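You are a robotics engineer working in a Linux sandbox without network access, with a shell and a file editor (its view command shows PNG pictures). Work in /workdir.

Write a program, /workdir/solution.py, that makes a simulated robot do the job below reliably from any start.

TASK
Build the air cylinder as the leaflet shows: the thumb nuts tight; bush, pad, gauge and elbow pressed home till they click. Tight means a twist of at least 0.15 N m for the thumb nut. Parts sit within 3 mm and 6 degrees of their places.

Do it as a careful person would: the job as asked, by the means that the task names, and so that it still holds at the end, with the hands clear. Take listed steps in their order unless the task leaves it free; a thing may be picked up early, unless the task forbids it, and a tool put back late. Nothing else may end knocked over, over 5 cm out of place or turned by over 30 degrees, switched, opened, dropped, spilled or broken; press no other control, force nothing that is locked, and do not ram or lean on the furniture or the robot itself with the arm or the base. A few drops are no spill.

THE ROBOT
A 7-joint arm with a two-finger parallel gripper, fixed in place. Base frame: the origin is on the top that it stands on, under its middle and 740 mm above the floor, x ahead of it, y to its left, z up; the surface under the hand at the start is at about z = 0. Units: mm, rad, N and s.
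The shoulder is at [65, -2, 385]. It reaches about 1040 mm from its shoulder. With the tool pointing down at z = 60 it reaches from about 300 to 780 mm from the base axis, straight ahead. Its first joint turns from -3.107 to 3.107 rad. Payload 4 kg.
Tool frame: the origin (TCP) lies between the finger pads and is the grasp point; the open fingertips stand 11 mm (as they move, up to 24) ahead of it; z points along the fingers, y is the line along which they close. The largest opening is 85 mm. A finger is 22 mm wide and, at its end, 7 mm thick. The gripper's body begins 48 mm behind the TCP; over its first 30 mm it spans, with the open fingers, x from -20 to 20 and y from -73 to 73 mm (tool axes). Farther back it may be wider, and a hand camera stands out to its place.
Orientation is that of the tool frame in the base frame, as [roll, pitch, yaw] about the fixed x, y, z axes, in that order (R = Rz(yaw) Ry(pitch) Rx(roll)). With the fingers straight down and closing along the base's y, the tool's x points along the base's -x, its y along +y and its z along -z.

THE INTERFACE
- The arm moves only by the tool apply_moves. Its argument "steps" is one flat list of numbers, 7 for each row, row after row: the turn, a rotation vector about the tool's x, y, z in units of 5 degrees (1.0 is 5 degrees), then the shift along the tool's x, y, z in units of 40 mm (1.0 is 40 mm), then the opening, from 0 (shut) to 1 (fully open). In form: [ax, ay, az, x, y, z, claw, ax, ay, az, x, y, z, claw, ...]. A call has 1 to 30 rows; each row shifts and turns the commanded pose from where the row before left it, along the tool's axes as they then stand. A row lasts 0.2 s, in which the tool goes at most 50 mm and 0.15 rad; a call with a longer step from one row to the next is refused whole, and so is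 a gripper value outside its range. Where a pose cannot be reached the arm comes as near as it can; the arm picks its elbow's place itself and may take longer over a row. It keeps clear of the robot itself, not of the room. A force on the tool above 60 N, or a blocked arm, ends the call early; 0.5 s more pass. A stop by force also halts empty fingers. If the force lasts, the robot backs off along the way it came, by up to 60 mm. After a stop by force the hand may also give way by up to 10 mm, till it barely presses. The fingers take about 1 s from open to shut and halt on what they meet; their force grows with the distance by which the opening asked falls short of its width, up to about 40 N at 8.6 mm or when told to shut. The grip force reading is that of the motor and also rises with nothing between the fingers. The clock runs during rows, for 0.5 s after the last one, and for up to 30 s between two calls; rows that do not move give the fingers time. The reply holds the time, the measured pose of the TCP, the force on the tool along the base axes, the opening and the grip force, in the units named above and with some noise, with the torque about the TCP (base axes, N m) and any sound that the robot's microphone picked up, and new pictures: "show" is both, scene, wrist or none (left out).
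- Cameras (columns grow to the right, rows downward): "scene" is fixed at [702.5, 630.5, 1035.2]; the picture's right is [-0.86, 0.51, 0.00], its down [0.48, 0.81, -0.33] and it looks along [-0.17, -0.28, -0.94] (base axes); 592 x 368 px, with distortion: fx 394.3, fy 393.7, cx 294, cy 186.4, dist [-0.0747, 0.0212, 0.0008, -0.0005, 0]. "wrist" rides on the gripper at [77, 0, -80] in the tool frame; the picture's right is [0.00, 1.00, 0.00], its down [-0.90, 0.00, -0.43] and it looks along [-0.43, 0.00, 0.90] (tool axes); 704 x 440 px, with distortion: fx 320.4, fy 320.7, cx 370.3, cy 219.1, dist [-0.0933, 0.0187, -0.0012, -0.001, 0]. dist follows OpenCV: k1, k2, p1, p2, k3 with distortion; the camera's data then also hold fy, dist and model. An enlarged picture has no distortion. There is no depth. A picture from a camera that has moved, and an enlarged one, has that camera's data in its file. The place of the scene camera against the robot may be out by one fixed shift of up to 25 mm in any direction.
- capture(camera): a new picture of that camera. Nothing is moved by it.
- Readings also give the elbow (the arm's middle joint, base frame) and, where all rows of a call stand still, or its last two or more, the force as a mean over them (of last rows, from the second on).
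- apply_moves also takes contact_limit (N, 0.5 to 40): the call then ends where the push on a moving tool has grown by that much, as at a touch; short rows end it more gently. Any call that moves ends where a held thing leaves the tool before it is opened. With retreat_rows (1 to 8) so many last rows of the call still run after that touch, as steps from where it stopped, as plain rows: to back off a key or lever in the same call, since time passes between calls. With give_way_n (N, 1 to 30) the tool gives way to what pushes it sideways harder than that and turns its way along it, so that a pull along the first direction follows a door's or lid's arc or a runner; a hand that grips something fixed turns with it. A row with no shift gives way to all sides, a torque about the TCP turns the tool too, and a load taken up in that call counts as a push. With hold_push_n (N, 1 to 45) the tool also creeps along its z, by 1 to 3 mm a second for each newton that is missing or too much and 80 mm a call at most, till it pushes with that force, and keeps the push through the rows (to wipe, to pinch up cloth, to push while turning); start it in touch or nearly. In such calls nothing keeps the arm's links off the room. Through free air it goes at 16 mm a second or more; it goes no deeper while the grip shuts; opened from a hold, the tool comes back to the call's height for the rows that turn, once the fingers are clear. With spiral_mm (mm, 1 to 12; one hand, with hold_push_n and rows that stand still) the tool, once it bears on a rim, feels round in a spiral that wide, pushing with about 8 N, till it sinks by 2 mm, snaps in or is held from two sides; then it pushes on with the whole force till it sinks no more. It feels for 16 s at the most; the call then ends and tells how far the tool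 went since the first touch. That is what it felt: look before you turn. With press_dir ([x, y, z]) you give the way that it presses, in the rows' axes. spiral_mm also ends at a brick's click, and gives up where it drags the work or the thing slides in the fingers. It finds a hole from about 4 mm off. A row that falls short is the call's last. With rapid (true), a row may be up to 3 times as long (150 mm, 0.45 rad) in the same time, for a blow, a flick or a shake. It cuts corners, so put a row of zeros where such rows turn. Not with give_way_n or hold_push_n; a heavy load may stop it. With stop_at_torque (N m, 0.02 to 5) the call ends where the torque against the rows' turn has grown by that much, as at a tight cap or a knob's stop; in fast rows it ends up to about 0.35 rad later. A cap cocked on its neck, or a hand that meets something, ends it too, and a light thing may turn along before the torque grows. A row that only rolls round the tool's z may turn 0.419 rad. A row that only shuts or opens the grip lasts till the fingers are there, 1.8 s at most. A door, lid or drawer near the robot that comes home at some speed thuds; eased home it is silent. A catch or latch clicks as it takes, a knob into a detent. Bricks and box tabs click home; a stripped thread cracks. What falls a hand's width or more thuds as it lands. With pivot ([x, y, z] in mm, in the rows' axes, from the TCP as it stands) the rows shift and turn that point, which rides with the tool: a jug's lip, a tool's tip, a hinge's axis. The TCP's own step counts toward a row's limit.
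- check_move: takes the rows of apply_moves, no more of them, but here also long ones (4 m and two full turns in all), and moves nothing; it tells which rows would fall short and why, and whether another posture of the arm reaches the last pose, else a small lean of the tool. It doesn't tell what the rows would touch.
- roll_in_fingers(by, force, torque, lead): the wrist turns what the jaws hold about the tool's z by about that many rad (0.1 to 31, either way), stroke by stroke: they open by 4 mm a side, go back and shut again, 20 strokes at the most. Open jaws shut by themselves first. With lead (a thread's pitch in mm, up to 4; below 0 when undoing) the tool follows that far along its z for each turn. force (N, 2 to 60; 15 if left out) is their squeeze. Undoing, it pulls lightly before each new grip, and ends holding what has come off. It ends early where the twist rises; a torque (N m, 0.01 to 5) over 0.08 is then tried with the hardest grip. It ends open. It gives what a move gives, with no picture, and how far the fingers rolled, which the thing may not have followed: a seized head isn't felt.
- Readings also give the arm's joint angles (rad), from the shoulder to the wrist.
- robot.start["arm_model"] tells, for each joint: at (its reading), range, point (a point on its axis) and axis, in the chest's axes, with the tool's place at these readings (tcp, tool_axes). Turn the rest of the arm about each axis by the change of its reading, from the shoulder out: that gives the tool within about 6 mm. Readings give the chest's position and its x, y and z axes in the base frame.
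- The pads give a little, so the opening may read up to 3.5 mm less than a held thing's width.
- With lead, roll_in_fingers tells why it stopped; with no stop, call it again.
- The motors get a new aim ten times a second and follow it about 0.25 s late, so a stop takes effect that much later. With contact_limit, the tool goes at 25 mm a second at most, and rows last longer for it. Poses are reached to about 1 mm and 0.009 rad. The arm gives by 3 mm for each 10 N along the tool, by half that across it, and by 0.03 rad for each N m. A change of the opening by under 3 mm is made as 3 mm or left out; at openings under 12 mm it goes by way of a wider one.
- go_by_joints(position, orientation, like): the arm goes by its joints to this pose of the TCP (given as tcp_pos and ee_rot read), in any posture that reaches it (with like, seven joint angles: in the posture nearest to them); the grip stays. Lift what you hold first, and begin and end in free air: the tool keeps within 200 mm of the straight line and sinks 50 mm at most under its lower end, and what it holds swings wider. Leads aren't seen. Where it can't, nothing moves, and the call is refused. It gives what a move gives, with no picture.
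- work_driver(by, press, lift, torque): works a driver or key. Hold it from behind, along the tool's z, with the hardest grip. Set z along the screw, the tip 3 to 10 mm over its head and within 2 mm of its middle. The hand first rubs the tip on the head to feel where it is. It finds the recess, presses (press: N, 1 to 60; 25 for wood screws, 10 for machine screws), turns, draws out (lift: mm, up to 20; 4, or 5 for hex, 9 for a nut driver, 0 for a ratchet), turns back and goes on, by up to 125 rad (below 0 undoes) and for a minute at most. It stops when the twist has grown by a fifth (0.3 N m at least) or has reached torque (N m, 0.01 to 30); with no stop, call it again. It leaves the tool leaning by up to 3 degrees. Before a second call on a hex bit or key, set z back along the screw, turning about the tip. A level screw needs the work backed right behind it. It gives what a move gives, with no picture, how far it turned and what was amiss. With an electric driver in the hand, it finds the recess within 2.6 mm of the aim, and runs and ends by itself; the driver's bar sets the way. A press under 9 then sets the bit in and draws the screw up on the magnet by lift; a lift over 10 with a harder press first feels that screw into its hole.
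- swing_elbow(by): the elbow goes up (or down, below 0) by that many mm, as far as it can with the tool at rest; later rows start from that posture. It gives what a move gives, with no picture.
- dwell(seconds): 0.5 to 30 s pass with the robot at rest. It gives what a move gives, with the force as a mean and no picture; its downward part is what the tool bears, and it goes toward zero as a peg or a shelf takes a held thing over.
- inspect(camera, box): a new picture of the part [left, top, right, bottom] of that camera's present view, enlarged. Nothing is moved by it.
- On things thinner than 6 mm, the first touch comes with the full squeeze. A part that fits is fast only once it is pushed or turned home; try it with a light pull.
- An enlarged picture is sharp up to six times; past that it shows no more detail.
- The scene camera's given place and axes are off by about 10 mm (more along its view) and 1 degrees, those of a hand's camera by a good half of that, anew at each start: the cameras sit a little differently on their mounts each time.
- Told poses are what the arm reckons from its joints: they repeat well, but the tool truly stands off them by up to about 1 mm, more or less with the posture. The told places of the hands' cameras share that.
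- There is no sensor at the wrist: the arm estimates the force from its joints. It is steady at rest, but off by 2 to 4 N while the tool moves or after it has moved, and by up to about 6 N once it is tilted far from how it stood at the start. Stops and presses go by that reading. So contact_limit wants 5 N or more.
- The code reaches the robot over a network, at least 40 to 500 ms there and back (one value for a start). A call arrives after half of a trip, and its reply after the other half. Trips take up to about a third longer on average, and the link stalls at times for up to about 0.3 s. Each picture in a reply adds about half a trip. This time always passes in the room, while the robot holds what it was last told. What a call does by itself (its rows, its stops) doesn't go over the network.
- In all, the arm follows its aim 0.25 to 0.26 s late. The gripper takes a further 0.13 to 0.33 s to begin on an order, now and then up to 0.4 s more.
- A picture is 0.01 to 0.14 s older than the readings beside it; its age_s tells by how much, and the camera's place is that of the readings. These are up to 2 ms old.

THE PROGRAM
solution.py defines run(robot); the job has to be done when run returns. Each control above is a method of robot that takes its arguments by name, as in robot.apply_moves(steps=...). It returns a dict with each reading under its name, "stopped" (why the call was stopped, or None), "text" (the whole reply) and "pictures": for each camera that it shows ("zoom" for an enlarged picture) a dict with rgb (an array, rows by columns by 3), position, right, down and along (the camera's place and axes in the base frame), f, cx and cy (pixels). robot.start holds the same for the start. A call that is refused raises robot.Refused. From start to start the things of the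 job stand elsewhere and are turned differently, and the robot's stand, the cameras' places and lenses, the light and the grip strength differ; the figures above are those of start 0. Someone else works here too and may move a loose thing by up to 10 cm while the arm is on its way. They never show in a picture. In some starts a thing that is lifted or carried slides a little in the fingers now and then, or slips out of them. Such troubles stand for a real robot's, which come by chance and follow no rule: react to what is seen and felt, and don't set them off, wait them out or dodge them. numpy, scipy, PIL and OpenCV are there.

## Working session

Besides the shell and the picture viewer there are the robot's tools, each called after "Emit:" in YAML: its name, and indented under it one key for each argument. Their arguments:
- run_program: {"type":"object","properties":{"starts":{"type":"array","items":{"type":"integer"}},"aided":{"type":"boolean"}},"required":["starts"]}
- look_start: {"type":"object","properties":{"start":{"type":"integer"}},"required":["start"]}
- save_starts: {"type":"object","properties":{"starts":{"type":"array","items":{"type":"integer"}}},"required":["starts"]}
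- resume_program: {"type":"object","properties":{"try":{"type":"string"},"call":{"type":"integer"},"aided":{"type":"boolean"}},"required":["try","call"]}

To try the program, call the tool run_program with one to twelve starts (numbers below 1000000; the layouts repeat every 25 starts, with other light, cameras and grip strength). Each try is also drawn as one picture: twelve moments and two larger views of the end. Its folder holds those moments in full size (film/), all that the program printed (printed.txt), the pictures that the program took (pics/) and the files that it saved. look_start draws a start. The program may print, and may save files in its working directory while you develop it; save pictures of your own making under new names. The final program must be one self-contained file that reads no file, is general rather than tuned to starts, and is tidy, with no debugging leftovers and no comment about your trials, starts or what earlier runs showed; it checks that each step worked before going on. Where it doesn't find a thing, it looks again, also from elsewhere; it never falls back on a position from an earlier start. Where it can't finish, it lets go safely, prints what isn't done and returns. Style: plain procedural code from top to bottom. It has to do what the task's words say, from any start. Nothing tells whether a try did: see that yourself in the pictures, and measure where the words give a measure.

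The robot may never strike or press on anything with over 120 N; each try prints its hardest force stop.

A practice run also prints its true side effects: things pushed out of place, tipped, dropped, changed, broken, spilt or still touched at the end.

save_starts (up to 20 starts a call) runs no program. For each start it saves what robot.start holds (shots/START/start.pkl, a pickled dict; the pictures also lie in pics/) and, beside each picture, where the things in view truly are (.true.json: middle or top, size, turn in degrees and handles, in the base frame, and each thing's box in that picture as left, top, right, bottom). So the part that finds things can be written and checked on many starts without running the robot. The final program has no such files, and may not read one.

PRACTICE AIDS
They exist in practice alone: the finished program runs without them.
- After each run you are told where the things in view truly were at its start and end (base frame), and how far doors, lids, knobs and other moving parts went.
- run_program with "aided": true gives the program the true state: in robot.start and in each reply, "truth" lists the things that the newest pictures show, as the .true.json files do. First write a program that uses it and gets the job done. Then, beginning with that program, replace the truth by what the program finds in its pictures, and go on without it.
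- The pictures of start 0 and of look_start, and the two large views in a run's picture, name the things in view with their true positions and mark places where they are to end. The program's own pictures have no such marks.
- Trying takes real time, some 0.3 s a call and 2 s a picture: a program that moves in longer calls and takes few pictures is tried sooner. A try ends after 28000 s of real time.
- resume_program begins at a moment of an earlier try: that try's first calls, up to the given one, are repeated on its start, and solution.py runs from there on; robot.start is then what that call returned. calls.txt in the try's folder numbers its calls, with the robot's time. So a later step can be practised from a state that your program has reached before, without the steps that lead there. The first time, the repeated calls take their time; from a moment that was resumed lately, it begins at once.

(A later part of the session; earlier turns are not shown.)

Emit:
run_program:
  starts: [324,325,326,327,328,329,330,331,332,333,334,335]

```text
start 324: the program ran to its end; ended at 673 s after 275 calls; force stops 0; side effects: none; picture: runs/043_start324/film.png
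truly, at the start (base frame, mm): clear barrel middle [381.0, 401.0, 35.0], turned 137.0 degrees; piston middle [151.0, 461.0, 66.0], turned -115.0 degrees; stop tube middle [256.0, 299.0, 19.0], turned -62.0 degrees; bumper ring middle [284.0, 428.0, 5.0], turned -14.0 degrees; return spring middle [381.0, 182.0, 16.0], turned -3.0 degrees; front cap middle [798.0, 248.0, 17.0], turned 79.0 degrees; thumb nut middle [699.0, 324.0, 20.0], turned 8.0 degrees; thumb nut middle [701.0, 77.0, 11.0], turned -49.0 degrees; thumb nut middle [460.0, 184.0, 11.0], turned 24.0 degrees; thumb nut middle [695.0, 428.0, 11.0], turned -96.0 degrees; guide bush middle [296.0, 247.0, 22.0], turned 126.0 degrees; rod pad middle [447.0, 76.0, 10.0], turned -81.0 degrees; small gauge middle [493.0, 342.0, 17.0], turned 61.0 degrees; port elbow middle [526.0, 441.0, 18.0], turned -49.0 degrees; air cylinder leaflet middle [419.0, 589.0, 133.0], turned 1.0 degrees; piston board middle [213.0, 241.0, 14.0], turned 12.0 degrees
truly, at the end (base frame, mm): clear barrel middle [421.0, 277.0, 65.0], turned 92.0 degrees; piston middle [421.0, 276.0, 102.0], turned -160.0 degrees; stop tube middle [421.0, 277.0, 60.0], turned 178.0 degrees; bumper ring middle [421.0, 276.0, 75.0], turned 60.0 degrees; return spring middle [381.0, 182.0, 16.0], turned -3.0 degrees; front cap middle [798.0, 248.0, 17.0], turned 79.0 degrees; thumb nut middle [699.0, 324.0, 20.0], turned 8.0 degrees; thumb nut middle [701.0, 77.0, 11.0], turned -49.0 degrees; thumb nut middle [460.0, 184.0, 11.0], turned 24.0 degrees; thumb nut middle [695.0, 428.0, 11.0], turned -96.0 degrees; guide bush middle [296.0, 247.0, 22.0], turned 126.0 degrees; rod pad middle [447.0, 76.0, 10.0], turned -81.0 degrees; small gauge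 middle [493.0, 342.0, 17.0], turned 61.0 degrees; port elbow middle [526.0, 441.0, 18.0], turned -49.0 degrees
Stopped: no spring was found within reach.
Not done: spring, cap, nut, nut, nut, nut, bush, pad, gauge, elbow, tightening the thumb nuts.

start 325: the program ran to its end; ended at 1673 s after 847 calls; force stops 0; side effects: none; picture: runs/043_start325/film.png
truly, at the start (base frame, mm): clear barrel middle [521.0, 133.0, 35.0], turned -90.0 degrees; piston middle [798.0, 55.0, 66.0], turned -43.0 degrees; stop tube middle [876.0, 296.0, 10.0], turned 59.0 degrees; bumper ring middle [557.0, 364.0, 5.0], turned 72.0 degrees; return spring middle [696.0, 105.0, 31.0], turned -17.0 degrees; front cap middle [450.0, 405.0, 17.0], turned -122.0 degrees; thumb nut middle [532.0, 498.0, 11.0], turned -58.0 degrees; thumb nut middle [584.0, 414.0, 11.0], turned 93.0 degrees; thumb nut middle [382.0, 203.0, 20.0], turned -153.0 degrees; thumb nut middle [447.0, 147.0, 11.0], turned -96.0 degrees; guide bush middle [454.0, 207.0, 13.0], turned 7.0 degrees; rod pad middle [272.0, 97.0, 10.0], turned 77.0 degrees; small gauge middle [243.0, 315.0, 26.0], turned -80.0 degrees; port elbow middle [367.0, 111.0, 9.0], turned -49.0 degrees; air cylinder leaflet middle [524.0, -42.0, 133.0], turned -180.0 degrees
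truly, at the end (base frame, mm): clear barrel middle [530.0, 274.0, 65.0], turned -135.0 degrees; front cap middle [530.0, 274.0, 111.0], turned -180.0 degrees; thumb nut middle [561.0, 242.0, 126.0], turned -139.0 degrees; thumb nut middle [561.0, 304.0, 126.0], turned 45.0 degrees; thumb nut middle [499.0, 304.0, 126.0], turned -174.0 degrees; thumb nut middle [499.0, 242.0, 126.0], turned -124.0 degrees; guide bush middle [530.0, 274.0, 125.0], turned 82.0 degrees; rod pad middle [530.0, 274.0, 168.0], turned 16.0 degrees; small gauge middle [606.0, 273.0, 37.0], turned -156.0 degrees; port elbow middle [454.0, 278.0, 39.0], turned 177.0 degrees; nut board middle [308.0, 263.0, 11.0], turned 180.0 degrees; air cylinder leaflet middle [524.0, -42.0, 133.0], turned -180.0 degrees; piston board middle [733.0, 222.0, 14.0], turned 172.0 degrees
The air cylinder is built.

start 326: the program ran to its end; ended at 2001 s after 986 calls; force stops 0; side effects: none; picture: runs/043_start326/film.png
truly, at the start (base frame, mm): clear barrel middle [399.0, 201.0, 39.0], turned 48.0 degrees; piston middle [353.0, 388.0, 66.0], turned 167.0 degrees; stop tube middle [0.0, 441.0, 10.0], turned 167.0 degrees; bumper ring middle [291.0, 392.0, 5.0], turned 119.0 degrees; return spring middle [222.0, 97.0, 22.0], turned -86.0 degrees; front cap middle [742.0, 283.0, 17.0], turned 76.0 degrees; thumb nut middle [644.0, 83.0, 11.0], turned -16.0 degrees; thumb nut middle [410.0, 386.0, 11.0], turned 82.0 degrees; thumb nut middle [362.0, 56.0, 11.0], turned 21.0 degrees; thumb nut middle [626.0, 484.0, 11.0], turned -156.0 degrees; guide bush middle [280.0, 183.0, 13.0], turned 14.0 degrees; rod pad middle [543.0, 137.0, 10.0], turned 178.0 degrees; small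 gauge middle [565.0, 275.0, 26.0], turned 89.0 degrees; port elbow middle [491.0, 105.0, 19.0], turned -27.0 degrees
truly, at the end (base frame, mm): clear barrel middle [370.0, 277.0, 65.0], turned 63.0 degrees; piston middle [370.0, 277.0, 102.0], turned 150.0 degrees; front cap middle [370.0, 277.0, 111.0], turned 0.0 degrees; thumb nut middle [339.0, 308.0, 126.0], turned 25.0 degrees; thumb nut middle [401.0, 308.0, 126.0], turned 19.0 degrees; thumb nut middle [339.0, 246.0, 126.0], turned 110.0 degrees; thumb nut middle [401.0, 246.0, 126.0], turned 80.0 degrees; guide bush middle [370.0, 277.0, 125.0], turned -75.0 degrees; rod pad middle [370.0, 277.0, 168.0], turned -152.0 degrees; small gauge middle [294.0, 277.0, 37.0], turned -136.0 degrees; port elbow middle [446.0, 271.0, 39.0], turned 1.0 degrees; nut board middle [584.0, 304.0, 11.0], turned -3.0 degrees; air cylinder leaflet middle [373.0, 594.0, 133.0], turned 0.0 degrees; piston board middle [148.0, 287.0, 14.0], turned 0.0 degrees
The air cylinder is built.

start 327: the program ran to its end; ended at 2052 s after 1026 calls; force stops 0; side effects: none; picture: runs/043_start327/film.png
truly, at the start (base frame, mm): clear barrel middle [503.0, 32.0, 35.0], turned -96.0 degrees; piston middle [635.0, 248.0, 66.0], turned -49.0 degrees; stop tube middle [536.0, 270.0, 10.0], turned 8.0 degrees; bumper ring middle [464.0, 100.0, 5.0], turned -31.0 degrees; return spring middle [859.0, 243.0, 31.0], turned 125.0 degrees; front cap middle [210.0, -8.0, 18.0], turned -5.0 degrees; thumb nut middle [475.0, 209.0, 19.0], turned -41.0 degrees; thumb nut middle [372.0, 153.0, 20.0], turned -51.0 degrees; thumb nut middle [575.0, 318.0, 11.0], turned 101.0 degrees; thumb nut middle [604.0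, 73.0, 11.0], turned -9.0 degrees; guide bush middle [867.0, 57.0, 13.0], turned 131.0 degrees; rod pad middle [235.0, 356.0, 10.0], turned -79.0 degrees; small gauge middle [465.0, 286.0, 17.0], turned 143.0 degrees; port elbow middle [308.0, 300.0, 9.0], turned 45.0 degrees; nut board middle [295.0, 132.0, 11.0], turned -162.0 degrees
truly, at the end (base frame, mm): clear barrel middle [530.0, 173.0, 65.0], turned -169.0 degrees; front cap middle [530.0, 173.0, 111.0], turned 0.0 degrees; thumb nut middle [561.0, 204.0, 126.0], turned 129.0 degrees; thumb nut middle [561.0, 142.0, 126.0], turned -111.0 degrees; thumb nut middle [499.0, 204.0, 126.0], turned 41.0 degrees; thumb nut middle [499.0, 142.0, 126.0], turned -46.0 degrees; guide bush middle [530.0, 173.0, 125.0], turned 135.0 degrees; rod pad middle [530.0, 173.0, 168.0], turned -118.0 degrees; small gauge middle [606.0, 173.0, 37.0], turned 98.0 degrees; port elbow middle [454.0, 178.0, 39.0], turned -178.0 degrees; nut board middle [295.0, 132.0, 11.0], turned -162.0 degrees; air cylinder leaflet middle [547.0, -131.0, 133.0], turned 179.0 degrees; piston board middle [778.0, 244.0, 14.0], turned -177.0 degrees
The air cylinder is built.

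start 328: the program ran to its end; ended at 2348 s after 990 calls; force stops 0; side effects: none; picture: runs/043_start328/film.png
truly, at the start (base frame, mm): clear barrel middle [322.0, -164.0, 44.0], turned 158.0 degrees; piston middle [503.0, 21.0, 66.0], turned -49.0 degrees; stop tube middle [686.0, -106.0, 10.0], turned -84.0 degrees; bumper ring middle [462.0, 193.0, 5.0], turned 177.0 degrees; return spring middle [672.0, -173.0, 22.0], turned 20.0 degrees; front cap middle [631.0, -364.0, 28.0], turned -37.0 degrees; thumb nut middle [473.0, -182.0, 11.0], turned -59.0 degrees; thumb nut middle [445.0, -289.0, 11.0], turned 126.0 degrees; thumb nut middle [585.0, -435.0, 11.0], turned -103.0 degrees; thumb nut middle [688.0, -296.0, 20.0], turned -164.0 degrees; guide bush middle [465.0, 5.0, 13.0], turned 84.0 degrees; rod pad middle [591.0, -513.0, 10.0], turned 68.0 degrees; small gauge middle [857.0, -358.0, 17.0], turned 142.0 degrees; port elbow middle [841.0, -226.0, 19.0], turned 131.0 degrees; piston board middle [327.0, -75.0, 14.0], turned -59.0 degrees
truly, at the end (base frame, mm): clear barrel middle [564.0, -172.0, 65.0], turned 145.0 degrees; piston middle [564.0, -173.0, 102.0], turned -64.0 degrees; front cap middle [564.0, -172.0, 111.0], turned -45.0 degrees; thumb nut middle [520.0, -172.0, 126.0], turned -168.0 degrees; thumb nut middle [607.0, -172.0, 126.0], turned 115.0 degrees; thumb nut middle [564.0, -128.0, 126.0], turned -133.0 degrees; thumb nut middle [564.0, -216.0, 126.0], turned 154.0 degrees; guide bush middle [564.0, -172.0, 125.0], turned 147.0 degrees; rod pad middle [564.0, -173.0, 168.0], turned 100.0 degrees; small gauge middle [510.0, -118.0, 37.0], turned 81.0 degrees; port elbow middle [614.0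, -229.0, 39.0], turned -45.0 degrees; nut board middle [727.0, -321.0, 11.0], turned -45.0 degrees; air cylinder leaflet middle [753.0, 81.0, 133.0], turned -46.0 degrees; piston board middle [327.0, -75.0, 14.0], turned -59.0 degrees
The air cylinder is built.

start 329: the program ran to its end; ended at 1917 s after 901 calls; force stops 0; side effects: none; picture: runs/043_start329/film.png
truly, at the start (base frame, mm): clear barrel middle [407.0, 53.0, 35.0], turned -34.0 degrees; piston middle [256.0, 206.0, 75.0], turned 138.0 degrees; stop tube middle [218.0, 455.0, 10.0], turned -1.0 degrees; bumper ring middle [149.0, 448.0, 5.0], turned -165.0 degrees; return spring middle [438.0, 432.0, 22.0], turned -142.0 degrees; front cap middle [601.0, 12.0, 17.0], turned 80.0 degrees; thumb nut middle [481.0, 192.0, 11.0], turned 140.0 degrees; thumb nut middle [677.0, 280.0, 20.0], turned 70.0 degrees; thumb nut middle [517.0, 385.0, 11.0], turned -130.0 degrees; thumb nut middle [557.0, 106.0, 11.0], turned 106.0 degrees; guide bush middle [351.0, 322.0, 21.0], turned -37.0 degrees; rod pad middle [572.0, 433.0, 10.0], turned -156.0 degrees; small gauge middle [744.0, 343.0, 17.0], turned -63.0 degrees; port elbow middle [704.0, 214.0, 18.0], turned 68.0 degrees; nut board middle [642.0, 287.0, 11.0], turned 0.0 degrees; piston board middle [198.0, 287.0, 14.0], turned 0.0 degrees
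truly, at the end (base frame, mm): clear barrel middle [420.0, 277.0, 65.0], turned 36.0 degrees; piston middle [421.0, 277.0, 102.0], turned 123.0 degrees; front cap middle [421.0, 278.0, 111.0], turned 90.0 degrees; thumb nut middle [389.0, 246.0, 126.0], turned 165.0 degrees; thumb nut middle [389.0, 308.0, 126.0], turned 24.0 degrees; thumb nut middle [451.0, 308.0, 126.0], turned -159.0 degrees; thumb nut middle [451.0, 246.0, 126.0], turned 27.0 degrees; guide bush middle [421.0, 278.0, 125.0], turned -157.0 degrees; rod pad middle [421.0, 277.0, 168.0], turned -48.0 degrees; small gauge middle [344.0, 277.0, 37.0], turned -62.0 degrees; port elbow middle [496.0, 272.0, 39.0], turned 2.0 degrees; nut board middle [642.0, 287.0, 11.0], turned 0.0 degrees; air cylinder leaflet middle [408.0, 589.0, 133.0], turned -1.0 degrees; piston board middle [198.0, 287.0, 14.0], turned 0.0 degrees
Trying again: the ring slipped out of the fingers.
The air cylinder is built.

start 330: the program ran to its end; ended at 2639 s after 1082 calls; force stops 0; side effects: none; picture: runs/043_start330/film.png
truly, at the start (base frame, mm): clear barrel middle [188.0, 376.0, 44.0], turned -22.0 degrees; piston middle [417.0, 135.0, 66.0], turned 33.0 degrees; bumper ring middle [450.0, 435.0, 5.0], turned -19.0 degrees; return spring middle [563.0, 131.0, 22.0], turned -15.0 degrees; front cap middle [668.0, 401.0, 26.0], turned 72.0 degrees; thumb nut middle [867.0, 190.0, 11.0], turned 51.0 degrees; thumb nut middle [466.0, 305.0, 19.0], turned 88.0 degrees; thumb nut middle [639.0, 297.0, 11.0], turned 87.0 degrees; thumb nut middle [822.0, 439.0, 11.0], turned -172.0 degrees; rod pad middle [692.0, 262.0, 19.0], turned 102.0 degrees; small gauge middle [548.0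, 163.0, 17.0], turned 113.0 degrees; port elbow middle [510.0, 437.0, 19.0], turned 89.0 degrees; nut board middle [742.0, 287.0, 11.0], turned 0.0 degrees; piston board middle [283.0, 324.0, 14.0], turned 8.0 degrees
truly, at the end (base frame, mm): clear barrel middle [520.0, 277.0, 65.0], turned -97.0 degrees; piston middle [520.0, 277.0, 102.0], turned 50.0 degrees; front cap middle [520.0, 277.0, 111.0], turned 90.0 degrees; thumb nut middle [489.0, 308.0, 126.0], turned -5.0 degrees; thumb nut middle [551.0, 308.0, 126.0], turned 76.0 degrees; thumb nut middle [489.0, 246.0, 126.0], turned -150.0 degrees; thumb nut middle [551.0, 246.0, 126.0], turned 163.0 degrees; guide bush middle [520.0, 277.0, 125.0], turned -147.0 degrees; rod pad middle [520.0, 277.0, 168.0], turned 118.0 degrees; small gauge middle [444.0, 277.0, 37.0], turned -81.0 degrees; port elbow middle [596.0, 271.0, 39.0], turned -2.0 degrees; nut board middle [742.0, 287.0, 11.0], turned 0.0 degrees; air cylinder leaflet middle [492.0, 578.0, 133.0], turned -2.0 degrees; piston board middle [283.0, 324.0, 14.0], turned 8.0 degrees
The air cylinder is built.

start 331: the program ran to its end; ended at 2184 s after 1122 calls; force stops 0; side effects: none; picture: runs/043_start331/film.png
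truly, at the start (base frame, mm): clear barrel middle [586.0, 298.0, 35.0], turned 171.0 degrees; piston middle [633.0, 301.0, 59.0], turned 65.0 degrees; stop tube middle [564.0, 106.0, 10.0], turned 143.0 degrees; bumper ring middle [754.0, 35.0, 5.0], turned 134.0 degrees; return spring middle [598.0, 45.0, 22.0], turned 1.0 degrees; front cap middle [423.0, 248.0, 20.0], turned 85.0 degrees; thumb nut middle [466.0, 131.0, 19.0], turned -46.0 degrees; thumb nut middle [586.0, 233.0, 11.0], turned -95.0 degrees; thumb nut middle [314.0, -14.0, 11.0], turned 168.0 degrees; thumb nut middle [418.0, 109.0, 11.0], turned 130.0 degrees; guide bush middle [515.0, 15.0, 13.0], turned -63.0 degrees; rod pad middle [208.0, -47.0, 10.0], turned 40.0 degrees; small gauge middle [304.0, 302.0, 17.0], turned -141.0 degrees; port elbow middle [207.0, 304.0, 19.0], turned 42.0 degrees; nut board middle [308.0, 163.0, 11.0], turned -180.0 degrees
truly, at the end (base frame, mm): front cap middle [530.0, 174.0, 111.0], turned 90.0 degrees; thumb nut middle [561.0, 204.0, 126.0], turned -105.0 degrees; thumb nut middle [499.0, 142.0, 126.0], turned -110.0 degrees; thumb nut middle [561.0, 142.0, 126.0], turned 47.0 degrees; thumb nut middle [499.0, 204.0, 126.0], turned -161.0 degrees; guide bush middle [530.0, 174.0, 125.0], turned 177.0 degrees; rod pad middle [530.0, 174.0, 168.0], turned 48.0 degrees; small gauge middle [606.0, 173.0, 37.0], turned 146.0 degrees; port elbow middle [454.0, 178.0, 39.0], turned 179.0 degrees; nut board middle [308.0, 163.0, 11.0], turned -180.0 degrees; air cylinder leaflet middle [567.0, -134.0, 133.0], turned -180.0 degrees; piston board middle [797.0, 209.0, 14.0], turned -174.0 degrees
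Trying again: the cap slipped out of the fingers.
The air cylinder is built.

start 332: the program ran to its end; ended at 1892 s after 928 calls; force stops 0; side effects: none; picture: runs/043_start332/film.png
truly, at the start (base frame, mm): clear barrel middle [294.0, -180.0, 35.0], turned 52.0 degrees; piston middle [294.0, 290.0, 14.0], turned 26.0 degrees; stop tube middle [559.0, -38.0, 10.0], turned -143.0 degrees; bumper ring middle [357.0, -126.0, 5.0], turned 92.0 degrees; return spring middle [494.0, -230.0, 22.0], turned -143.0 degrees; front cap middle [376.0, -283.0, 17.0], turned 136.0 degrees; thumb nut middle [862.0, -174.0, 11.0], turned 15.0 degrees; thumb nut middle [421.0, -202.0, 11.0], turned -172.0 degrees; thumb nut middle [556.0, 55.0, 11.0], turned -12.0 degrees; thumb nut middle [628.0, -52.0, 11.0], turned -161.0 degrees; guide bush middle [482.0, 138.0, 13.0], turned -25.0 degrees; rod pad middle [765.0, -305.0, 10.0], turned -96.0 degrees; small gauge middle [698.0, -187.0, 26.0], turned -120.0 degrees; port elbow middle [545.0, -343.0, 9.0], turned 20.0 degrees; air cylinder leaflet middle [718.0, 107.0, 133.0], turned -46.0 degrees; nut board middle [657.0, -251.0, 11.0], turned -45.0 degrees
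truly, at the end (base frame, mm): clear barrel middle [493.0, -101.0, 65.0], turned 144.0 degrees; piston middle [494.0, -101.0, 102.0], turned 138.0 degrees; front cap middle [493.0, -101.0, 111.0], turned 135.0 degrees; thumb nut middle [493.0, -57.0, 126.0], turned 126.0 degrees; thumb nut middle [449.0, -101.0, 126.0], turned 175.0 degrees; thumb nut middle [493.0, -145.0, 126.0], turned 33.0 degrees; thumb nut middle [537.0, -101.0, 126.0], turned 152.0 degrees; guide bush middle [493.0, -101.0, 125.0], turned 34.0 degrees; rod pad middle [494.0, -101.0, 168.0], turned -67.0 degrees; small gauge middle [439.0, -47.0, 37.0], turned -62.0 degrees; port elbow middle [543.0, -159.0, 39.0], turned -46.0 degrees; nut board middle [657.0, -251.0, 11.0], turned -45.0 degrees; air cylinder leaflet middle [718.0, 107.0, 133.0], turned -46.0 degrees; piston board middle [313.0, 69.0, 14.0], turned -57.0 degrees
Trying again: the spring slipped out of the fingers.
Trying again: the cap slipped out of the fingers.
Trying again: the gauge slipped out of the fingers.
The air cylinder is built.

start 333: the program ran to its end; ended at 1832 s after 913 calls; force stops 0; side effects: none; picture: runs/043_start333/film.png
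truly, at the start (base frame, mm): clear barrel middle [491.0, -213.0, 39.0], turned 97.0 degrees; piston middle [621.0, -58.0, 66.0], turned 145.0 degrees; stop tube middle [484.0, 111.0, 10.0], turned -59.0 degrees; bumper ring middle [348.0, -142.0, 14.0], turned 128.0 degrees; return spring middle [421.0, -12.0, 31.0], turned -89.0 degrees; front cap middle [460.0, -381.0, 17.0], turned 55.0 degrees; thumb nut middle [939.0, -227.0, 11.0], turned 177.0 degrees; thumb nut middle [562.0, -401.0, 11.0], turned 90.0 degrees; thumb nut middle [664.0, -556.0, 11.0], turned 21.0 degrees; thumb nut middle [690.0, -74.0, 11.0], turned 143.0 degrees; guide bush middle [378.0, 77.0, 22.0], turned -86.0 degrees; rod pad middle [761.0, -127.0, 10.0], turned -67.0 degrees; small gauge middle [674.0, -173.0, 17.0], turned 115.0 degrees; port elbow middle [576.0, -294.0, 9.0], turned 116.0 degrees; piston board middle [348.0, -46.0, 14.0], turned -56.0 degrees; solenoid coil middle [332.0, 204.0, 22.0], turned -45.0 degrees
truly, at the end (base frame, mm): clear barrel middle [564.0, -172.0, 65.0], turned 55.0 degrees; piston middle [565.0, -172.0, 102.0], turned 145.0 degrees; front cap middle [565.0, -172.0, 111.0], turned 45.0 degrees; thumb nut middle [564.0, -216.0, 126.0], turned 164.0 degrees; thumb nut middle [607.0, -172.0, 126.0], turned 94.0 degrees; thumb nut middle [564.0, -128.0, 126.0], turned 172.0 degrees; thumb nut middle [520.0, -172.0, 126.0], turned -177.0 degrees; guide bush middle [565.0, -172.0, 125.0], turned -148.0 degrees; rod pad middle [565.0, -172.0, 168.0], turned -146.0 degrees; small gauge middle [510.0, -118.0, 37.0], turned -159.0 degrees; port elbow middle [614.0, -230.0, 39.0], turned -43.0 degrees; nut board middle [728.0, -322.0, 11.0], turned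 -45.0 degrees; air cylinder leaflet middle [780.0, 44.0, 133.0], turned -45.0 degrees; piston board middle [348.0, -46.0, 14.0], turned -56.0 degrees
Trying again: the pad slipped out of the fingers.
The air cylinder is built.

start 334: the program ran to its end; ended at 675 s after 314 calls; force stops 0; side effects: none; picture: runs/043_start334/film.png
truly, at the start (base frame, mm): clear barrel middle [606.0, -7.0, 35.0], turned 53.0 degrees; piston middle [474.0, 74.0, 66.0], turned -21.0 degrees; stop tube middle [300.0, 20.0, 19.0], turned -98.0 degrees; bumper ring middle [510.0, -287.0, 5.0], turned 177.0 degrees; return spring middle [439.0, -194.0, 22.0], turned -1.0 degrees; front cap middle [911.0, -233.0, 18.0], turned -12.0 degrees; thumb nut middle [716.0, -511.0, 11.0], turned -30.0 degrees; thumb nut middle [465.0, -245.0, 11.0], turned -159.0 degrees; thumb nut middle [607.0, -93.0, 11.0], turned -16.0 degrees; thumb nut middle [649.0, -220.0, 19.0], turned 117.0 degrees; guide bush middle [330.0, 66.0, 22.0], turned -21.0 degrees; rod pad middle [673.0, -288.0, 19.0], turned -138.0 degrees; small gauge middle [688.0, -172.0, 17.0], turned -163.0 degrees; port elbow middle [573.0, -444.0, 19.0], turned -143.0 degrees
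truly, at the end (base frame, mm): clear barrel middle [564.0, -172.0, 65.0], turned 128.0 degrees; piston middle [564.0, -173.0, 102.0], turned -51.0 degrees; stop tube middle [564.0, -172.0, 60.0], turned -180.0 degrees; bumper ring middle [564.0, -173.0, 75.0], turned 164.0 degrees; return spring middle [392.0, -185.0, 16.0], turned -109.0 degrees; front cap middle [911.0, -233.0, 18.0], turned -12.0 degrees; thumb nut middle [716.0, -511.0, 11.0], turned -30.0 degrees; thumb nut middle [465.0, -245.0, 11.0], turned -159.0 degrees; thumb nut middle [607.0, -93.0, 11.0], turned -16.0 degrees; thumb nut middle [649.0, -220.0, 19.0], turned 117.0 degrees; guide bush middle [330.0, 66.0, 22.0], turned -21.0 degrees; rod pad middle [673.0, -288.0, 19.0], turned -138.0 degrees; small gauge middle [688.0, -172.0, 17.0], turned -163.0 degrees; port elbow middle [573.0, -444.0, 19.0], turned -143.0 degrees; valve island leaflet middle [266.0, 527.0, 133.0], turned -45.0 degrees; solenoid coil middle [281.0, 255.0, 22.0], turned -45.0 degrees
Trying again: the spring slipped out of the fingers.
Stopped: no spring was found within reach.
Not done: spring, cap, nut, nut, nut, nut, bush, pad, gauge, elbow, tightening the thumb nuts.

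start 335: the program ran to its end; ended at 2428 s after 994 calls; force stops 0; side effects: none; picture: runs/043_start335/film.png
truly, at the start (base frame, mm): clear barrel middle [39.0, 400.0, 40.0], turned -125.0 degrees; piston middle [285.0, 400.0, 66.0], turned 137.0 degrees; stop tube middle [213.0, 58.0, 10.0], turned -109.0 degrees; bumper ring middle [160.0, 224.0, 14.0], turned 155.0 degrees; return spring middle [297.0, 171.0, 22.0], turned -135.0 degrees; front cap middle [453.0, 133.0, 17.0], turned 93.0 degrees; thumb nut middle [357.0, 400.0, 11.0], turned 66.0 degrees; thumb nut middle [547.0, 477.0, 11.0], turned 53.0 degrees; thumb nut middle [357.0, 353.0, 11.0], turned 21.0 degrees; thumb nut middle [342.0, 193.0, 11.0], turned 87.0 degrees; guide bush middle [157.0, 384.0, 22.0], turned 128.0 degrees; rod pad middle [607.0, 217.0, 19.0], turned -91.0 degrees; small gauge middle [429.0, 402.0, 17.0], turned -150.0 degrees; port elbow middle [302.0, 242.0, 17.0], turned 82.0 degrees; air cylinder leaflet middle [296.0, 577.0, 133.0], turned 5.0 degrees; piston board middle [141.0, 293.0, 14.0], turned -1.0 degrees
truly, at the end (base frame, mm): clear barrel middle [370.0, 277.0, 65.0], turned 100.0 degrees; piston middle [371.0, 277.0, 102.0], turned 170.0 degrees; return spring middle [370.0, 277.0, 72.0], turned -104.0 degrees; front cap middle [371.0, 278.0, 111.0], turned 90.0 degrees; thumb nut middle [401.0, 308.0, 126.0], turned 27.0 degrees; thumb nut middle [401.0, 246.0, 126.0], turned 47.0 degrees; thumb nut middle [339.0, 246.0, 126.0], turned -116.0 degrees; thumb nut middle [339.0, 308.0, 126.0], turned -75.0 degrees; guide bush middle [371.0, 278.0, 125.0], turned -22.0 degrees; rod pad middle [371.0, 277.0, 168.0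], turned -61.0 degrees; small gauge middle [294.0, 277.0, 37.0], turned -29.0 degrees; port elbow middle [446.0, 271.0, 39.0], turned 1.0 degrees; nut board middle [606.0, 282.0, 11.0], turned -6.0 degrees; air cylinder leaflet middle [296.0, 577.0, 133.0], turned 5.0 degrees; piston board middle [141.0, 293.0, 14.0], turned -1.0 degrees
Trying again: the nut was not brought into its seat.
Trying again: the nut slipped out of the fingers.
The air cylinder is built.
```

```bash
cd /workdir; wc -l src/*.py; tail -30 runs/043_start324/log.txt; echo ------; tail -30 runs/043_start334/log.txt
```

```text
   212 src/p0_geo.py
    85 src/p1_things.py
   334 src/p2_arm.py
   268 src/p3_see.py
   311 src/p4_find.py
   296 src/p5_plan.py
   391 src/p6_hand.py
   200 src/p9_run.py
  2097 total
[260 625s]     no route
[260 625s]     no route
[260 625s]     no route
[260 625s]     no route
[260 625s]     no route
[263 638s]   < go_by_joints None q [ 0.4  0.4 -0.   1.4  0.   1.3 -0. ] F [-0.3 -0.5 -0.8] | 
[267 644s] stock cap 1.84 [797.  248.2  17.3] 0.34
[267 644s] stock nut 1.70 [697.8 324.1  20.3] 1.70
[267 644s] stock bush 1.65 [294.9 247.4  22.8] 1.59
[267 644s] stock gauge 1.64 [491.9 341.8  17.5] 0.61
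[267 644s] stock nut 1.61 [699.8  77.9  10.8] 1.08
[267 644s] stock pad 1.60 [445.7  76.6  11.1] 0.86
[267 644s] stock nut 1.60 [693.3 428.4  11.3] 1.51
[267 644s] stock nut 1.53 [458.6 183.7  11.9] 2.68
[267 644s] stock elbow 1.48 [520.8 438.1  19.9] 159.47
[267 644s] stock spring 1.08 [ 554.9 -111.3   33.8] 119.92
[271 664s] locate spring 50.80 [-0.13, -0.17]
[275 673s] locate spring 170 [0.58, 0.5, 0.43, 0.42]
[275 673s] Traceback (most recent call last):
  File "solution.py", line 2088, in run
    fit_part(kind, seat_of(kind, ORDER.count(kind) - left.count(kind)))
    ~~~~~~~~^^^^^^^^^^^^^^^^^^^^^^^^^^^^^^^^^^^^^^^^^^^^^^^^^^^^^^^^^^^
  File "solution.py", line 2031, in fit_part
    thing, move = next_move(kind, seat)
                  ~~~~~~~~~^^^^^^^^^^^^
  File "solution.py", line 2002, in next_move
    raise LookupError(f'no {kind} was found within reach')
LookupError: no spring was found within reach

[275 673s] end real 762.15 cpu 105.65
------
[300 627s] stock nut 1.63 [ 716.1 -510.4   11.4] 1.35
[300 627s] stock pad 1.61 [ 673.1 -287.8   19.4] 0.77
[300 627s] stock nut 1.59 [607.3 -92.6  11.3] 2.03
[300 627s] stock nut 1.55 [ 465.5 -244.8   11.1] 2.78
[300 627s] stock nut 1.54 [ 649.1 -220.7   19.1] 0.52
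[300 627s] stock bush 1.51 [330.2  65.2  22.2] 1.27
[300 627s] stock elbow 1.45 [ 570.2 -439.8   19.1] 179.06
[300 627s] stock spring 0.97 [350.7 331.9  16.1] 85.59
[300 627s]     no route
[300 627s]     no route
[300 627s]     no route
[300 627s]     no route
[300 627s]     no route
[300 627s]     no route
[302 647s]   < go_by_joints None q [-0.5  0.4 -0.   1.4  0.   1.3 -0. ] F [-2.2  3.5 -0.6] | 
[306 656s] locate spring 50.80 [0.98, 0.89, 0.89, 0.86]
[310 664s] locate spring 50.80 [0.93, 0.88, 0.87, 0.84]
[314 675s] locate spring 170 [0.99, 0.94, 0.93, 0.9]
[314 675s] Traceback (most recent call last):
  File "solution.py", line 2088, in run
    fit_part(kind, seat_of(kind, ORDER.count(kind) - left.count(kind)))
    ~~~~~~~~^^^^^^^^^^^^^^^^^^^^^^^^^^^^^^^^^^^^^^^^^^^^^^^^^^^^^^^^^^^
  File "solution.py", line 2031, in fit_part
    thing, move = next_move(kind, seat)
                  ~~~~~~~~~^^^^^^^^^^^^
  File "solution.py", line 2002, in next_move
    raise LookupError(f'no {kind} was found within reach')
LookupError: no spring was found within reach

[314 675s] end real 844.79 cpu 105.12
```

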